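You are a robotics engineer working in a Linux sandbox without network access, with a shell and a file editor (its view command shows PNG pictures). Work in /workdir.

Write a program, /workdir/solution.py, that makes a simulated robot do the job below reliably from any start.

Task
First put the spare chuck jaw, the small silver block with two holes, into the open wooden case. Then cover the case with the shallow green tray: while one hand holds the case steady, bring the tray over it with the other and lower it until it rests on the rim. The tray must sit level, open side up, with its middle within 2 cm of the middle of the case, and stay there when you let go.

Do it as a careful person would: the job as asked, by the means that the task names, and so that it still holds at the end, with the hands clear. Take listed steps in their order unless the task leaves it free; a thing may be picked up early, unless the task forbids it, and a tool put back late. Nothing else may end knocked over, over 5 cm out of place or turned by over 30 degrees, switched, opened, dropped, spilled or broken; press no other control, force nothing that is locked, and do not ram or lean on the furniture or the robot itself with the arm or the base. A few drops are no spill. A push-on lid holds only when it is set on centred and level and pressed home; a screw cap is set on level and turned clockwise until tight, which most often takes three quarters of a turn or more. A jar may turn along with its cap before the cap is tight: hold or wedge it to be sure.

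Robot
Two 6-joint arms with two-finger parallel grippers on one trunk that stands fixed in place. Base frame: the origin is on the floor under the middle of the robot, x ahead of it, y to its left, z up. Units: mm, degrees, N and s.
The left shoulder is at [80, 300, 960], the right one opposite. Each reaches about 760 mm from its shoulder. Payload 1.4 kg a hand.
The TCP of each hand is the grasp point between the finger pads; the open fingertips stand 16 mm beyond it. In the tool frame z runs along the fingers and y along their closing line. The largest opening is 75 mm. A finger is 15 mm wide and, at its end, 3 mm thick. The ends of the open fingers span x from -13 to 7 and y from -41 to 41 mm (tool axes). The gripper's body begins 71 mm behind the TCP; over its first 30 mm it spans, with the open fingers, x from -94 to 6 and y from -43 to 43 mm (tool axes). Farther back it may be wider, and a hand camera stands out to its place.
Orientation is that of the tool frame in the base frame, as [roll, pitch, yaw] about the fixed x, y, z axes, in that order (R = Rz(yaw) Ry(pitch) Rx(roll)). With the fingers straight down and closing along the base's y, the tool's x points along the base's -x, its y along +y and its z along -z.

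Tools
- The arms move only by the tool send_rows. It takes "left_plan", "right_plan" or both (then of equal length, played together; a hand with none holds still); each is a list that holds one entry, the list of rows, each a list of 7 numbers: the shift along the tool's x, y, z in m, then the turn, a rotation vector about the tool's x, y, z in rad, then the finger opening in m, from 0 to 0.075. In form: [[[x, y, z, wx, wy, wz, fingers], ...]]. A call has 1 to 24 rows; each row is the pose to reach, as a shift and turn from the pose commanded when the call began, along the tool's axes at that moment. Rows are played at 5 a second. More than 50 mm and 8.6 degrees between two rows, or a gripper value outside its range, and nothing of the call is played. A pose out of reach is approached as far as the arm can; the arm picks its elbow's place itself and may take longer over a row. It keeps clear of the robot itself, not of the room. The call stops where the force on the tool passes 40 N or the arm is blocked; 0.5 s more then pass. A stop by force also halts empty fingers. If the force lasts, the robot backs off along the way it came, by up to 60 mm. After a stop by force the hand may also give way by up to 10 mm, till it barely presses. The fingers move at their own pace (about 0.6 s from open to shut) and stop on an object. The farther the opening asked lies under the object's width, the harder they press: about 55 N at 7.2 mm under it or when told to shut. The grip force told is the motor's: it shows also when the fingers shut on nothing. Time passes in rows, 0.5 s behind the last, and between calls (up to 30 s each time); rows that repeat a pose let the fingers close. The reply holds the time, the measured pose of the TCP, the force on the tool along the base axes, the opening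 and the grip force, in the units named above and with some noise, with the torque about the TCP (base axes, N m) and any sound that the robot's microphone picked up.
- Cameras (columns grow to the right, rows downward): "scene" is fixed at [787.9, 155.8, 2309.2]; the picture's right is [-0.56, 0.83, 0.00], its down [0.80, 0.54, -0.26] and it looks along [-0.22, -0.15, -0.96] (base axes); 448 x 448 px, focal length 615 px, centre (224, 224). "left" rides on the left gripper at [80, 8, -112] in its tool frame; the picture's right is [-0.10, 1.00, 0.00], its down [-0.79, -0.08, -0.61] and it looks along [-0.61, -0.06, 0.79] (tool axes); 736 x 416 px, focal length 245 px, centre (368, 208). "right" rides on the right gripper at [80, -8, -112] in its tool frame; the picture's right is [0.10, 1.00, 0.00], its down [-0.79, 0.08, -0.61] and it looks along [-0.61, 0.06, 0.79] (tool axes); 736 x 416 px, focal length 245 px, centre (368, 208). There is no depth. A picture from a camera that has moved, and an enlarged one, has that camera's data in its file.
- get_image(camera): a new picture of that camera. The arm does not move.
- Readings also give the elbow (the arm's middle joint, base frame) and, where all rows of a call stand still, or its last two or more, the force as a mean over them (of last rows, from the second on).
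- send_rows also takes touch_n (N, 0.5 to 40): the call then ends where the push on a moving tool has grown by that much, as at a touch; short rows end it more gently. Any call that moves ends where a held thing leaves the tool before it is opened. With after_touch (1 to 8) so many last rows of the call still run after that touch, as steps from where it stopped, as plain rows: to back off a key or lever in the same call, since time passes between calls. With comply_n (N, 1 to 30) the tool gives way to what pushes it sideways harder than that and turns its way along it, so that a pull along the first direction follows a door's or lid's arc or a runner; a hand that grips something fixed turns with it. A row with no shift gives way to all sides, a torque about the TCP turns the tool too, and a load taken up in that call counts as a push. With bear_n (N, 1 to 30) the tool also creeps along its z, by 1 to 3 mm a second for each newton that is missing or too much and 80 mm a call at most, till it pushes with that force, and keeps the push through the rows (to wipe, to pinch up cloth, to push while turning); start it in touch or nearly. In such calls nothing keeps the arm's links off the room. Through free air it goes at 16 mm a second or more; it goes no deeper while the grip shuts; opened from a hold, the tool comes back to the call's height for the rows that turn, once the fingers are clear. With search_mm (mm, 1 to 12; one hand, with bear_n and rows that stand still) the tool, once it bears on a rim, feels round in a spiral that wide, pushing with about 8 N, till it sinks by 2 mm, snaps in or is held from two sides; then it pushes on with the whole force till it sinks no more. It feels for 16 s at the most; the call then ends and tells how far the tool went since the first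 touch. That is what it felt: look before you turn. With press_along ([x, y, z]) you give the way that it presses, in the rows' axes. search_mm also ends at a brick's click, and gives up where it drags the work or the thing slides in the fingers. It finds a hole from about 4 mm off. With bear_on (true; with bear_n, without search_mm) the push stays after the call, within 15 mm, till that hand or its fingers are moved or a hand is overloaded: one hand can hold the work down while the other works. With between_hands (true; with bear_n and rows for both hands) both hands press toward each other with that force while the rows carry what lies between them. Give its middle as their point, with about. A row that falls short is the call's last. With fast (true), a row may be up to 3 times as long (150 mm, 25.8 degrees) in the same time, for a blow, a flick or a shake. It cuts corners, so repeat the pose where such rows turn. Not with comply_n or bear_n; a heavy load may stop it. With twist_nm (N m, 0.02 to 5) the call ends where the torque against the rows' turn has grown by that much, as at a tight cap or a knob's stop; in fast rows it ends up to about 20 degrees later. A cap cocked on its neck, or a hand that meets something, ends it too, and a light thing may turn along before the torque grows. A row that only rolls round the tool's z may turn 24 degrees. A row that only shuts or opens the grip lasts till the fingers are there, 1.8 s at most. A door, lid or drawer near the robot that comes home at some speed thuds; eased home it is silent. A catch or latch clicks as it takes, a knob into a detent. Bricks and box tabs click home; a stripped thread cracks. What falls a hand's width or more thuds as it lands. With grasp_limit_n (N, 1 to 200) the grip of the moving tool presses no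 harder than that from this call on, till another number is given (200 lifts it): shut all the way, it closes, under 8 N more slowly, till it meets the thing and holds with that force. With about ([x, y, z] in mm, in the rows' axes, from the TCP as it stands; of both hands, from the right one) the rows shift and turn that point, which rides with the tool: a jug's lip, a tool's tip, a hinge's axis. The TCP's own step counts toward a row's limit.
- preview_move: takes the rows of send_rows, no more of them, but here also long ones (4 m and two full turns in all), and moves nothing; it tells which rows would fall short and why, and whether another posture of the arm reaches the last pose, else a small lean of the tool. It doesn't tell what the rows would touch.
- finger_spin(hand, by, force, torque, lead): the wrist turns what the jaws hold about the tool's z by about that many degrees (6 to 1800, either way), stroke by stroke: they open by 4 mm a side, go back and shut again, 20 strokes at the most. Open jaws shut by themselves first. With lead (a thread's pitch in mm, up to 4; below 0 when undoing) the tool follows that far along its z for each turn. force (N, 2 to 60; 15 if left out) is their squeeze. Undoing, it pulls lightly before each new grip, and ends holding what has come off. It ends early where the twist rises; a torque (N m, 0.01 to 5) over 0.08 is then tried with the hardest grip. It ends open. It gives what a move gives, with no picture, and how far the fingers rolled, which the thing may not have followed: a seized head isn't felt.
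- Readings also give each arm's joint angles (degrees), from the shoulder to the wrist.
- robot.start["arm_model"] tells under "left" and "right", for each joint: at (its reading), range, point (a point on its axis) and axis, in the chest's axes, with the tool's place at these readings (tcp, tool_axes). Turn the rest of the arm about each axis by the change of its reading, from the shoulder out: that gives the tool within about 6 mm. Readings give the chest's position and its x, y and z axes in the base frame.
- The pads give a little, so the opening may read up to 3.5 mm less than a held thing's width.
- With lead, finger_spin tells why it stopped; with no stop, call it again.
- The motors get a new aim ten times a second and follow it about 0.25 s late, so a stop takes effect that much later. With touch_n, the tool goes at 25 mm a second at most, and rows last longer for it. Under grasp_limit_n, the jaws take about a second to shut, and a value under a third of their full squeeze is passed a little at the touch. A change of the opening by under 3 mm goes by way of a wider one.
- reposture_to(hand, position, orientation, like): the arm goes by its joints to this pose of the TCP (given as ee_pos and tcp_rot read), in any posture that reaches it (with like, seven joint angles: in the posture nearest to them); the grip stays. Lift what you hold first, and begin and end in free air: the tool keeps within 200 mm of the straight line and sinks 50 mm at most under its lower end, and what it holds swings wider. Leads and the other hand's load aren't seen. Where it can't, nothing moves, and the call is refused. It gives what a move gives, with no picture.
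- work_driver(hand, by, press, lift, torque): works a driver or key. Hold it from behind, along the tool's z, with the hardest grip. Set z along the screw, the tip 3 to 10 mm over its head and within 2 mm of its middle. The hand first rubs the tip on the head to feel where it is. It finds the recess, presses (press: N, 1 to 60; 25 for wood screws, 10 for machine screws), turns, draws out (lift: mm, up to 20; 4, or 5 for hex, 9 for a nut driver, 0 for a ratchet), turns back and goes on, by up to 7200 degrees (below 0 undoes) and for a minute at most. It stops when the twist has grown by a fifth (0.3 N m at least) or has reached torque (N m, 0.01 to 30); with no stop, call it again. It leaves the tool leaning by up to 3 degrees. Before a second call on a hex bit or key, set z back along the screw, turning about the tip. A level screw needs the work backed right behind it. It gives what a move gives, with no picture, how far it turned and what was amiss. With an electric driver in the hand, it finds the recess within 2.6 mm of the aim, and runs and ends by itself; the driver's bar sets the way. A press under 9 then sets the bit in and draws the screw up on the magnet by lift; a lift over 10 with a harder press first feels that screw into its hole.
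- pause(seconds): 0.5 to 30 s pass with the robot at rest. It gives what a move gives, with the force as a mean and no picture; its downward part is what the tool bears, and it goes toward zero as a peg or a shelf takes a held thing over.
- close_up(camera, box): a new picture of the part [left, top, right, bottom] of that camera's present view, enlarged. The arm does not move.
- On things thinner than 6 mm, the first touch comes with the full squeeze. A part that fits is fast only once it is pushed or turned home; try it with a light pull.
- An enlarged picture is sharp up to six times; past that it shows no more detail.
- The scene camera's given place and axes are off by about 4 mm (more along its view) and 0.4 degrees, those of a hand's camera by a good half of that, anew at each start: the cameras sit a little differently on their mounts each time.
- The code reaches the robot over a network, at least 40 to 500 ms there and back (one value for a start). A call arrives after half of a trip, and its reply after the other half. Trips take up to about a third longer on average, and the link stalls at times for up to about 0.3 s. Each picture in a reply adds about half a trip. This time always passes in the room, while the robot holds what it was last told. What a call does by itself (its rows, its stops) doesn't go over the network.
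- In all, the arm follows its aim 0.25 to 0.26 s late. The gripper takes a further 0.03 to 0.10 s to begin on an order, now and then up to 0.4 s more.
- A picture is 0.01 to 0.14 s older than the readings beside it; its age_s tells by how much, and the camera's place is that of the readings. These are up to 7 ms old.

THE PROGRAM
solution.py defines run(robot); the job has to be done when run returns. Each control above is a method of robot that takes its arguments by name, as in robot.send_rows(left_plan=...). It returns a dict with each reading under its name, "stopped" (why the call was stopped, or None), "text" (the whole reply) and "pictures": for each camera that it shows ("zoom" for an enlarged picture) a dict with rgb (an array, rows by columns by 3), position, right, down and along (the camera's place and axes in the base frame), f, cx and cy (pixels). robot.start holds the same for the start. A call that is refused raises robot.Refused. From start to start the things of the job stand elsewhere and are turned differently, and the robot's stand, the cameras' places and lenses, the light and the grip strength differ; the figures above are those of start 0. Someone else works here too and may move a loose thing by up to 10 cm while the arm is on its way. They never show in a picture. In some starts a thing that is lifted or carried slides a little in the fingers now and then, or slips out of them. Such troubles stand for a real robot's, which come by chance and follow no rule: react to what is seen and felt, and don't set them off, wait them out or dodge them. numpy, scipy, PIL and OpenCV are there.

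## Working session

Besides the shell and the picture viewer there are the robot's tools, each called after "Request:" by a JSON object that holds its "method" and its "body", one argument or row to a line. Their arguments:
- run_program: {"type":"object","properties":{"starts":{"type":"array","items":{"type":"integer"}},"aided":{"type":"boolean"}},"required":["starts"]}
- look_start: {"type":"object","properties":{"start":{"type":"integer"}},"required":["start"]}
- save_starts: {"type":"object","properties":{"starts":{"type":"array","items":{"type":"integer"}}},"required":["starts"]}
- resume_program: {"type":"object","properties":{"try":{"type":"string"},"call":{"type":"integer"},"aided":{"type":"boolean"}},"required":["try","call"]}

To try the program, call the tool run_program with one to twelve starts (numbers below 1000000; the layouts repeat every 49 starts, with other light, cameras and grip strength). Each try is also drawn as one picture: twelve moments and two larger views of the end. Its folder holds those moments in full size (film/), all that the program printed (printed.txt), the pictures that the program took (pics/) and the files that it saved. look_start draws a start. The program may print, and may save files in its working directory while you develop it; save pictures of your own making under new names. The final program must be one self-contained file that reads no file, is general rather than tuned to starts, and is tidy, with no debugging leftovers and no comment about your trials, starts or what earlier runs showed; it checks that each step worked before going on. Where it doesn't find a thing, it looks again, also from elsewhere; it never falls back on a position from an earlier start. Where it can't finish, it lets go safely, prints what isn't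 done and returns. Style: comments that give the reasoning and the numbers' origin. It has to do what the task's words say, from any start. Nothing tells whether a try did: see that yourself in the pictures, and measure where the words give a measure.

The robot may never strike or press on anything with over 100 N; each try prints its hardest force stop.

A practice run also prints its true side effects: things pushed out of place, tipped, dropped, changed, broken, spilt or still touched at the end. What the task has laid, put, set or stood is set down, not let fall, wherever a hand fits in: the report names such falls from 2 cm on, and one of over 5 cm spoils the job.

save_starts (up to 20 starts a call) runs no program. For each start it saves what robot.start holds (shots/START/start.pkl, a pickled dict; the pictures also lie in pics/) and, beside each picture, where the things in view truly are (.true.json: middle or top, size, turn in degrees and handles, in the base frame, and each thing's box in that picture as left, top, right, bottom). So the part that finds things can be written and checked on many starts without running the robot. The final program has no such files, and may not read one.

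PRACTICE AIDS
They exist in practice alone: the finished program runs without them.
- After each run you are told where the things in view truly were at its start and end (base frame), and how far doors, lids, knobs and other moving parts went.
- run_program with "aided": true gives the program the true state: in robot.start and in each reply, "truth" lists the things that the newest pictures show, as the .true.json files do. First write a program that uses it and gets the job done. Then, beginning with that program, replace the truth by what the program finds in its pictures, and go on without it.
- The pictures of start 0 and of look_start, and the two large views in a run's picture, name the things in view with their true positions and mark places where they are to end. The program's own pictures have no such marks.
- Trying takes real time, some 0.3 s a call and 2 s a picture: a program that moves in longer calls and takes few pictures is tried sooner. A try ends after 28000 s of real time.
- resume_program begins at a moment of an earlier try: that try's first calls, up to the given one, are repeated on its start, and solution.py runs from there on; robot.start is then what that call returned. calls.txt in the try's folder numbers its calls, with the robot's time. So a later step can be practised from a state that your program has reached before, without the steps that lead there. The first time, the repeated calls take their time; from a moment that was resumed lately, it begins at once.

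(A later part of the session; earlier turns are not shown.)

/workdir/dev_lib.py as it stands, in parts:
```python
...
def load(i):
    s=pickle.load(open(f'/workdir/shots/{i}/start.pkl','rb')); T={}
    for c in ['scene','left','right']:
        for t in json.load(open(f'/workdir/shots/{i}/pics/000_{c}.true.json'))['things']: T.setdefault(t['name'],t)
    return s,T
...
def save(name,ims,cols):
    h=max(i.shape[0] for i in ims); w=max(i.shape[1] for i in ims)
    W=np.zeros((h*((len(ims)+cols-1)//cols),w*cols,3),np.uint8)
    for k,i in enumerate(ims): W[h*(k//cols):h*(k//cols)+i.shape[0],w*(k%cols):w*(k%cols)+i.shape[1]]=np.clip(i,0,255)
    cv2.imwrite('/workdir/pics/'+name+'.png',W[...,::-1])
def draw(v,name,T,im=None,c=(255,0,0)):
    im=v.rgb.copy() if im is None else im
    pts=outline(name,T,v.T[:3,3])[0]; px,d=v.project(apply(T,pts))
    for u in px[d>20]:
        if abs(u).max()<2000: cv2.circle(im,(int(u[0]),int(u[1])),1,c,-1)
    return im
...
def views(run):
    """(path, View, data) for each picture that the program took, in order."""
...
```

View /workdir/pics/s.png

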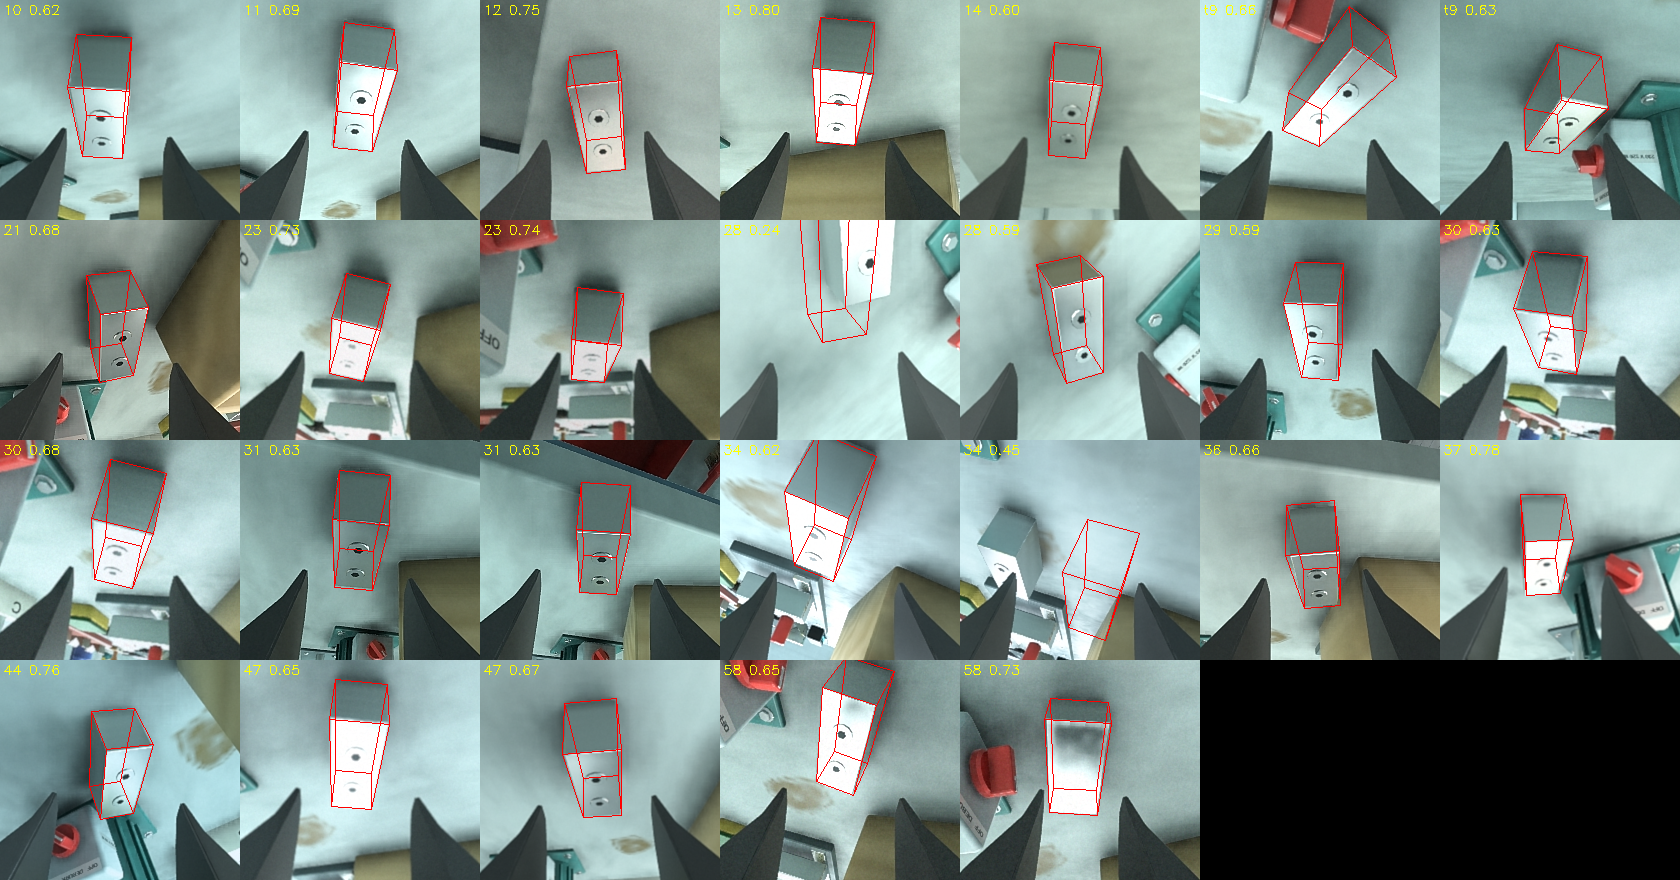

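```bash
cd /workdir && grep -n -m1 -B12 -A6 "no free way" runs/012_start36/log.txt | cut -c1-170; echo; grep -n -m1 -B9 -A2 "no free way" runs/012_start31/log.txt | cut -c1-170; grep -n "cover plan" runs/012_start31/log.txt | tr '\n' ' '; echo; sed -n 9,26p runs/012_start58/log.txt | cut -c1-150;  sed -n 32,60p runs/012_start58/log.txt | cut -c1-150
```

```text
113-  t148.6 l n4 T at [592.9 219.  971.5] err [ -0.9   1.1 -12.5   0.    1.4   0.1] F [ 7.7 -0.4  3.2] w 37.6  
114-  t150.2 l n4 T at [586.7 227.  967.8] err [-0.5  0.9  7.7 -0.2 -0.6 -0.2] F [ 7.7 -1.1  2.4] w 37.6  
115-  t151.5 l n3 T at [585.7 228.5 970.5] err [ 0.5 -0.6  5.  -0.3 -0.7  0.1] F [-4.5  0.1 -2.2] w 37.6  
116-  t152.9 l n3 T at [587.6 228.1 978.1] err [-1.5 -0.1 -2.6 -0.2  0.3  0.2] F [ 9.  -0.4  2.4] w 37.6  
117-  t154.3 l n3  at [580.3 235.7 992.9] err [-0.4  0.9  0.6  0.4 -0.2 -0.2] F [ 8.7 -0.8  1.2] w 37.6  
118-  t155.4 r n1  at [470.   55.7 897.5] err [ 0.1  0.  -0.   0.   0.  -0. ] F [-2.1 -2.8  0.2] w 24.0  
119-  t156.9 r n4 T at [464.3  56.6 896. ] err [-3.9 -1.   8.6  0.1 -0.4 -0.3] F [ 4.3  5.7 -0.7] w 24.0  
120-  t158.5 r n4 T at [457.5  56.9 905.7] err [-0.1 -1.3  1.2  0.2 -0.5 -0.4] F [ 3.1  1.5 -0.4] w 24.0  
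121-  t160.1 r n4 T at [448.8  54.7 914.5] err [-0.4  0.8 -0.8 -0.1  0.3  0.3] F [3.8 5.7 0.3] w 24.0  
122-  t161.4 r n3  at [429.4  56.  928.4] err [ 0.4 -0.7 -0.8 -0.4  0.4  0.1] F [ 3.7  4.8 -0.5] w 24.0  
123-  travel left lack -0 [[2, 7], [39, 17], 15] cpu 0.0
124-  survey {'case': ([538.0, 150.0, 800.0], 0), 'tray': ([538.0, 150.0, 898.0], -35)}
125:Setback: the left hand found no free way.
126-  travel left lack -0 [[2, 7], [39, 17], 15] cpu 0.0
127-  survey {'case': ([538.0, 150.0, 800.0], 0), 'tray': ([538.0, 150.0, 898.0], -35)}
128-Setback: the left hand found no free way.
129-  travel left lack -0 [[2, 7], [39, 17], 15] cpu 0.0
130-  survey {'case': ([538.0, 150.0, 800.0], 0), 'tray': ([538.0, 150.0, 898.0], -35)}
131-Setback: the left hand found no free way.

102-  t115.9 l n4 T at [491.5 201.  858.8] err [-0.9  0.5 -1.7 -0.3 -0.3 -0.2] F [ 5.  -2.8  1.2] w 37.9  
103-  t117.3 l n4 T at [489.2 209.5 840.1] err [ 2.  -1.9  8.7 -0.4 -1.  -0.2] F [ 4.6 -2.5 -0.3] w 37.9  
104-  t118.7 l n4 T at [493.1 218.6 831.4] err [-0.6  0.7  1.2 -0.1 -0.2  0.3] F [ 4.2 -2.3 -0.3] w 37.9  
105-  t120.0 l n3 T at [492.7 222.4 827.2] err [ 0.2  1.  -0.2  0.   0.   0. ] F [ 5.5 -2.9 -0.3] w 37.9  
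106-  t120.9 l n1  at [493.1 224.6 827.1] err [-0.4 -2.2  0.1 -0.  -0.1 -0. ] F [ 2.9 -2.  -0.8] w 2.6  
107-  t122.2 l n3  at [484.8 226.2 845.6] err [ 8.3 -1.7 13.5 -0.5 -2.5  0.2] F [ 0.9 -0.8 -4.9] w 2.6  
108-  truth tray centre [572.0, 255.0, 836.0] yaw -91.0 tilt 3 | est [567.1 248.9 837.6] yaw 89.2 tilt 2.6
109-in hand 1.0 296.0 [-1.9  0.1  0.8  0.2  0.2 -0.5] 2.8022069554732947
110-  travel left lack -5 [[9, 16], [36, 17], 28] cpu 3.8
111:Setback: the left hand found no free way.
112-  t127.6 l n4  at [435.  234.7 876. ] err [ 0.5  0.1 -3.9  0.4 -0.1  0. ] F [ 1.2 -0.1 -2.5] w 2.6  
113-  t129.2 l n5  at [492.8 219.3 870.9] err [ 0.4  5.3 -8.8  1.   1.   0.2] F [-8.1  3.2 -2.9] w 2.6  
77:cover plan 0.4688071365276584 -15.000000000000002 137:cover plan 0.5032834877253204 -10.000000000000002 197:cover plan 0.566668796348217 -10.000000000000002 246:cover plan 0.552548726257989 -10.000000000000002 306:cover plan 0.5253336366571861 -5.000000000000008 368:cover plan 0.4794705183757748 -5.000000000000008 430:cover plan 0.40796002133619047 -5.000000000000008 478:cover plan 0.3613083254944325 -5.000000000000008 538:cover plan 0.27999605521378657 -5.000000000000008 598:cover plan 0.24969296680672548 -10.000000000000002 
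jaw plan 0.76809827988777 right 66.0 (array([ 0. ,  1.8, 34.1]), np.float64(18.0)) None
  t16.5 r n16  at [ 354.    13.6 1001.1] err [-1.6  5.1 -0.9  0.2  0.2  1.2] F [-1.6 -2.1 -1.7] w 66.0  
  travel right lack -58 [[15, 12], [16, 18], 28] cpu 0.1
  sight right case True share 1.00 seen 656 d 13.3 a 5.3 match 0.97 cal [ 3.4  8.7 -9.  -4.  -2.6  1. ]
  confirm case covers 0.97 overlap 0.97 seen 804 shift 0.2
  t19.1 r n7  at [485.8 -78.7 887.1] err [-2.9 -9.1 -6.6 -1.   0.8 -0.7] F [-2.1  0.5  1.9] w 66.0  
  travel right lack -1 [[3, 12], [7, 18], 28] cpu 0.0
hand sees jaw [(0.79, array([502.3, -82.6]), 80)] [502.6 -73.2] 80.0
  t20.7 r n3  at [482.  -97.7 873.9] err [ 0.6  0.5  6.7  0.7 -0.7 -0.2] F [3.1 2.1 0.4] w 66.0  
  t21.8 r n2  at [482.2 -98.4 875.2] err [ 0.4  1.2  5.3  0.5 -0.5 -0.1] F [ 4.2  1.5 -0.3] w 66.0  
  t23.2 r n4 T at [488.9 -94.2 876.1] err [ -2.1  -0.2 -11.2  -0.7   1.3   0. ] F [-0.7  0.1  1.6] w 66.0  
  t24.7 r n4 T at [486.2 -94.5 859.6] err [ 1.9  1.2  2.5  0.2 -0.3 -0.1] F [-3.6 -3.  -0.7] w 66.0  
  t26.2 r n4 T at [491.7 -90.5 849.9] err [ 1.4  1.6  1.   0.2 -0.7  0.1] F [-4.2 -2.   0.2] w 66.0  
  t27.6 r n4 T at [498.8 -85.1 840.7] err [-1.2  0.2  0.1  0.1  0.3  0. ] F [-5.5 -3.3  0.6] w 66.0  
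  t28.9 r n3 T at [500.4 -82.6 833.9] err [ 0.2  0.3  0.1 -0.1  0.1  0.2] F [-7.4 -5.1  0.5] w 66.0  
  t30.6 r n1  at [506.3 -79.  840.5] err [-5.9 -3.6 -6.6 -0.7  1.2  0.1] F [-0.5 -1.6  2.1] w 31.8  
  t31.9 r n3  at [494.2 -85.3 844. ] err [12.1  6.2 28.5  2.  -3.6  0. ] F [-0.2 -0.5 -5.1] w 31.8  
  t35.3 r n9  at [498.5 -84.6 988.9] err [ -4.4  -0.7 -10.4  -1.    1.7   0.1] F [-0.7  0.1  0.4] w 0.0 stopped in row 9 (right hand): the held thing 
jaw candidate [78. 32. 40.] False 0.72 [ 489.1 -106.6] 75
jaw candidate [78. 40. 32.] False 0.9 [ 491.  -109.2] 75
jaw candidate [78. 40. 32.] False 0.28 [530.   91.9] 125
jaw candidate [40. 32. 78.] False 0.63 [ 479.8 -113.1] 170
  survey {'case': ([373.0, 113.0, 800.0], 13), 'tray': ([352.0, 499.0, 800.0], 90), 'jaw': ([491.0, -109.0, 800.0], 75)}
jaw plan 0.13341619886508502 right 46.0 (array([ 0. ,  0. , 23.8]), np.float64(0.0)) None
  t54.4 r n16  at [ 487.2 -121.8  877.5] err [ 1.4  3.9 -2.5 -0.   0.3  1. ] F [-9.6 -4.  -1.4] w 46.0  
  travel right lack -4 [[14, 3], [16, 18], 22] cpu 0.1
hand sees jaw [(0.54, array([ 491.1, -117.9]), 75), (0.4, array([500. , -88.4]), 70)] [ 491.  -109.2] 75.0
  t56.2 r n4 T at [ 489.6 -120.4  869.1] err [-1.6 -0.5 -3.5 -0.2  0.4 -0.1] F [ 0.2 -0.5  1.6] w 46.0  
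  t57.7 r n4 T at [ 488.7 -120.1  855.6] err [-0.  -0.2  1.3  0.  -0.1 -0.2] F [4.4 1.5 1.4] w 46.0  
  t59.1 r n4 T at [ 489.9 -119.2  844.9] err [-0.3 -0.1 -1.2  0.   0.  -0.2] F [ 0.4 -0.1  1.1] w 46.0  
  t60.6 r n4 T at [ 490.5 -118.2  833.3] err [-0.1 -0.4 -0.3 -0.2 -0.1 -0.2] F [-0.2 -1.   2.2] w 46.0  
  t61.9 r n3 T at [ 491.  -117.6  823.1] err [ 0.1 -0.2  0.7 -0.1  0.2 -0. ] F [ 0.8 -0.2  1.7] w 46.0  
  t62.9 r n1  at [ 491.2 -117.9  822.7] err [-0.2  0.3  0.4  0.1 -0.  -0. ] F [-5.6 -3.2  1.1] w 39.6  
  t64.2 r n3  at [ 484.7 -120.5  838.8] err [ 6.6  2.6 15.9  0.9 -2.1  0. ] F [-3.  -2.2 -3.1] w 39.6  
  t66.6 r n8  at [ 439.7 -139.7  953.8] err [-1.1 -0.3  6.9  0.3 -0.8 -0. ] F [ 5.4  2.  -2.6] w 39.6  
  t70.1 r n14  at [349.   75.4 960.7] err [ -0.5  -1.1 -10.   -0.6   1.4  -0.2] F [-2.2 -4.  -3.1] w 39.6  
  travel right lack -3 [[19, 12], [22, 18], 28] cpu 0.2
  truth jaw centre [354.0, 68.0, 951.0] yaw 59.0 tilt 88 | est [349.1  75.5 954. ] yaw 57.9 tilt 1.6
  truth jaw centre [354.0, 68.0, 951.0] yaw 59.0 tilt 88 | est [349.1  75.5 954. ] yaw 57.9 tilt 1.6
  sight right case True share 0.97 seen 516 d 4.0 a 1.2 match 0.94 cal [ 4.7  5.1 -7.6 -4.  -2.4  2.4]
  confirm case covers 0.60 overlap 0.95 seen 704 shift 0.4
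  t71.7 r n2  at [348.7  73.6 944.9] err [-0.2  0.7  5.8  1.1 -0.2 -0.1] F [-2.3 -2.1 -3.1] w 39.6  
  t73.2 r n4 T at [348.1  74.4 927.2] err [ 0.5 -0.7  5.7  0.6 -0.7  0.3] F [ 5.8  8.6 -1.3] w 39.6  
  t74.7 r n4 T at [346.9  73.7 916.4] err [ 1.7  0.1 -1.2  0.   0.   0.1] F [ 8.9 11.6  0.5] w 39.6  
  t76.1 r n4 T at [348.4  74.2 907.4] err [ 0.2 -0.4 -3.1 -0.2  0.2  0.2] F [ 0.6  1.5 -2.5] w 39.6  
  t77.6 r n4 T at [350.2  75.  897.1] err [-1.6 -1.2 -1.7 -0.5  0.3 -0.3] F [ 0.2  1.4 -2.3] w 39.6  
  t79.0 r n4 T at [347.9  72.8 884.7] err [ 0.7  1.1  0.4  0.   0.  -0.2] F [ 3.5  4.4 -1.7] w 39.6  
```

```bash
cd /workdir && grep -h "scene sees\|tray rests\|in hand\|truth tray\|survey\|cover plan" runs/012_start30/log.txt | tail -12 | cut -c1-170; grep -n -A32 "scene sees" runs/012_start30/log.txt | head -34 | cut -c1-130 | grep " l n\| r n"; for s in 21 23 28 29 36 37 44 47 58; do grep -h "tray rests" runs/012_start$s/log.txt | cut -c1-60| tr '\n' ' '; echo; done
```

```text
cover plan 1.230460962001127 -50.00000000000001
  truth tray centre [423.0, 459.0, 833.0] yaw -90.0 tilt 4 | est [430.6 448.8 835. ] yaw 89.6 tilt 3.4
in hand 1.0 228.0 [-0.3 -1.3 -1.3 -0.1  0.9 -0.9] 4.190523334247568
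  truth tray centre [468.0, 164.0, 944.0] yaw 131.0 tilt 3 | est [472.  151.4 953.8] yaw -50.2 tilt 2.2
in hand 1.0 236.0 [ 1.9 -0.6 -4.9  0.7 -3.   0.7] 5.2545399463362275
  truth tray centre [468.0, 164.0, 944.0] yaw 131.0 tilt 3 | est [472.7 150.5 948.8] yaw -49.6 tilt 5.3
scene sees tray 0.8802816901408451 500.0 [ 1.9  7.   0.  -0.1 -0.   0.4]
  truth tray centre [448.0, 143.0, 927.0] yaw 131.0 tilt 4 | est [453.4 131.7 931. ] yaw -49.7 tilt 0.5
scene sees tray 1.0 456.0 [ 2.6  4.1  0.  -0.1  0.   0.2]
tray rests 9.344037725274845 miss 4.457057746484943
  survey {'case': ([448.0, 136.0, 800.0], 72), 'tray': ([458.0, 138.0, 898.0], 130)}
Done: the jaw is in the case and the tray rests on the rim, 10 mm from the middle.
120-  t154.2 l n3  at [515.1 184.8 943. ] err [-1.5 -0.6  1.1 -0.3  0.2  0.6] F [-10.6   2.4  -5.2] w 2.7  
121-  t155.9 l n4 T at [516.9 183.2 935.6] err [-2.1  1.5 -4.6 -0.1  0.4  0.2] F [0.1 0.8 0.7] w 2.7  
122-  t157.4 l n4 T at [516.  183.7 936.2] err [ -1.5   0.9 -12.5   0.2   1.7   0. ] F [ 5.7 -0.5  7.4] w 2.7  
123-  t158.9 l n4 T at [516.4 183.8 935.4] err [ -1.9   0.8 -11.2   0.1   1.6  -0.2] F [4.4 0.  8.8] w 2.7  
124-  t160.2 l n3  at [516.5 184.9 936. ] err [ 0.6 -0.8 22.1 -0.1 -2.1 -0.1] F [-9.5  1.6 -4.9] w 2.7  
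128-  t162.6 l n1  at [521.8 187.2 935.9] err [-5.3 -2.3  0.1 -1.1  1.4  0.1] F [-0.3 -0.3 -0.1] w 37.6  ["left hand out of reach,
129-  t164.1 l n4 T at [507.7 184.1 938.6] err [11.   5.9  8.6 -0.2 -1.2  0.1] F [-1.5  0.9 -3.1] w 37.6  
130-  t165.9 l n5 T at [516.9 189.9 962.1] err [ 0.5  1.4 -9.9  0.2  0.9 -0.2] F [-6.4 -0.3 -2.3] w 37.6  
131-  t167.1 l n3 T at [514.2 194.3 963.2] err [ 0.1 -0.1  0.9  0.2  0.1  0. ] F [-7.8  0.1 -3.9] w 37.6  
132-  t168.4 l n3  at [509.1 199.2 985.8] err [-0.7  0.3 -0.6 -0.3  0.3 -0. ] F [-5.9  0.3 -2.4] w 37.6  
133-  t169.6 r n1  at [358.3  64.1 895.7] err [-0.2  0.4  0.4 -0.  -0.1  0.2] F [-0.6 -2.5  1.3] w 24.0  
134-  t171.2 r n4 T at [354.4  63.8 897.3] err [-5.2  3.5  5.6  0.1  0.1  0.5] F [ 1.9 -3.4 -0.1] w 24.1  
135-  t172.7 r n4 T at [345.6  66.7 904.4] err [ 0.8  1.7  0.7  0.9 -0.   0.1] F [ 1.1 -4.9 -1.1] w 24.1  
136-  t174.2 r n4 T at [338.6  69.9 910.2] err [-1.1  1.7  1.9  0.8  0.3 -0.2] F [2.5 2.  0.6] w 24.0  
137-  t175.5 r n3 T at [337.8  70.3 910.6] err [-2.2  2.   3.   0.5  0.1  0.1] F [ 1.5 -1.6 -2.7] w 24.0  
138-  t176.6 r n2 T at [334.   73.5 914.4] err [ 1.6 -1.2 -0.8 -0.6 -0.7 -0.1] F [3.9 4.6 0.3] w 24.0  
139-  t178.1 r n3  at [311.   82.1 928.1] err [ 6.8 -3.3 -0.5 -0.3 -0.5 -0.8] F [-0.6 -8.4 -2.2] w 24.1  
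140-  t182.1 l n16  at [ 239.5  476.5 1039.5] err [-2.7  0.3  0.5  0.9 -0.6  0.7] F [2.9 1.1 3.5] w 37.6  
142-  t185.3 r n11  at [ 299.5 -212.  1040.9] err [-4.6 -2.5 -0.9 -0.4 -0.3 -0.1] F [0.5 2.5 1.1] w 24.1  
tray rests 12.721467976497095 miss 2.9338459837685322 Done: the jaw is in the case and the tray rests on the rim,  
tray rests 6.054181213583355 miss 4.150915219954812 Done: the jaw is in the case and the tray rests on the rim,  
tray rests 5.5747529024379645 miss 2.166265076151966 Done: the jaw is in the case and the tray rests on the rim,  
tray rests 1.8532626096880094 miss 1.5319841614214171 Done: the jaw is in the case and the tray rests on the rim,  
tray rests 13.377537433299608 miss 4.479367010694299 
tray rests 2.6582094743380473 miss 1.3398028361304757 Done: the jaw is in the case and the tray rests on the rim,  
tray rests 4.0336338719586 miss 10.062741296308747 tray rests 3.3738158671209284 miss 1.9263131368444169 Done: the jaw is in the case and the tray rests on the rim,  
tray rests -0.26693055788235753 miss 1.5134822276624649 Done: the jaw is in the case and the tray rests on the rim,  
tray rests -1.413855876765787 miss 2.691993766397086 Done: the jaw is in the case and the tray rests on the rim,  
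```

```bash
cd /workdir && cat > dev_t17.py <<'E'
from dev_lib import *
ims=[]
for run in ['runs/012_start%d'%k for k in (21,30,36,44,47,58)]:
    vs=[(p,v,d) for p,v,d in views(run) if d['own']=='left' and d['hands']['left'][2] and d['hands']['left'][2][0][0]>300]
    p,v,d=vs[-1]; H,w,load=d['hands']['left']
    im=draw(v,'tray',H@load[1]); im=draw(v,'case',d['at']['case'],im,(0,0,255)); ims.append(im)
save('s',ims,2)
E
python3 dev_t17.py
```

```text
(no output)
```

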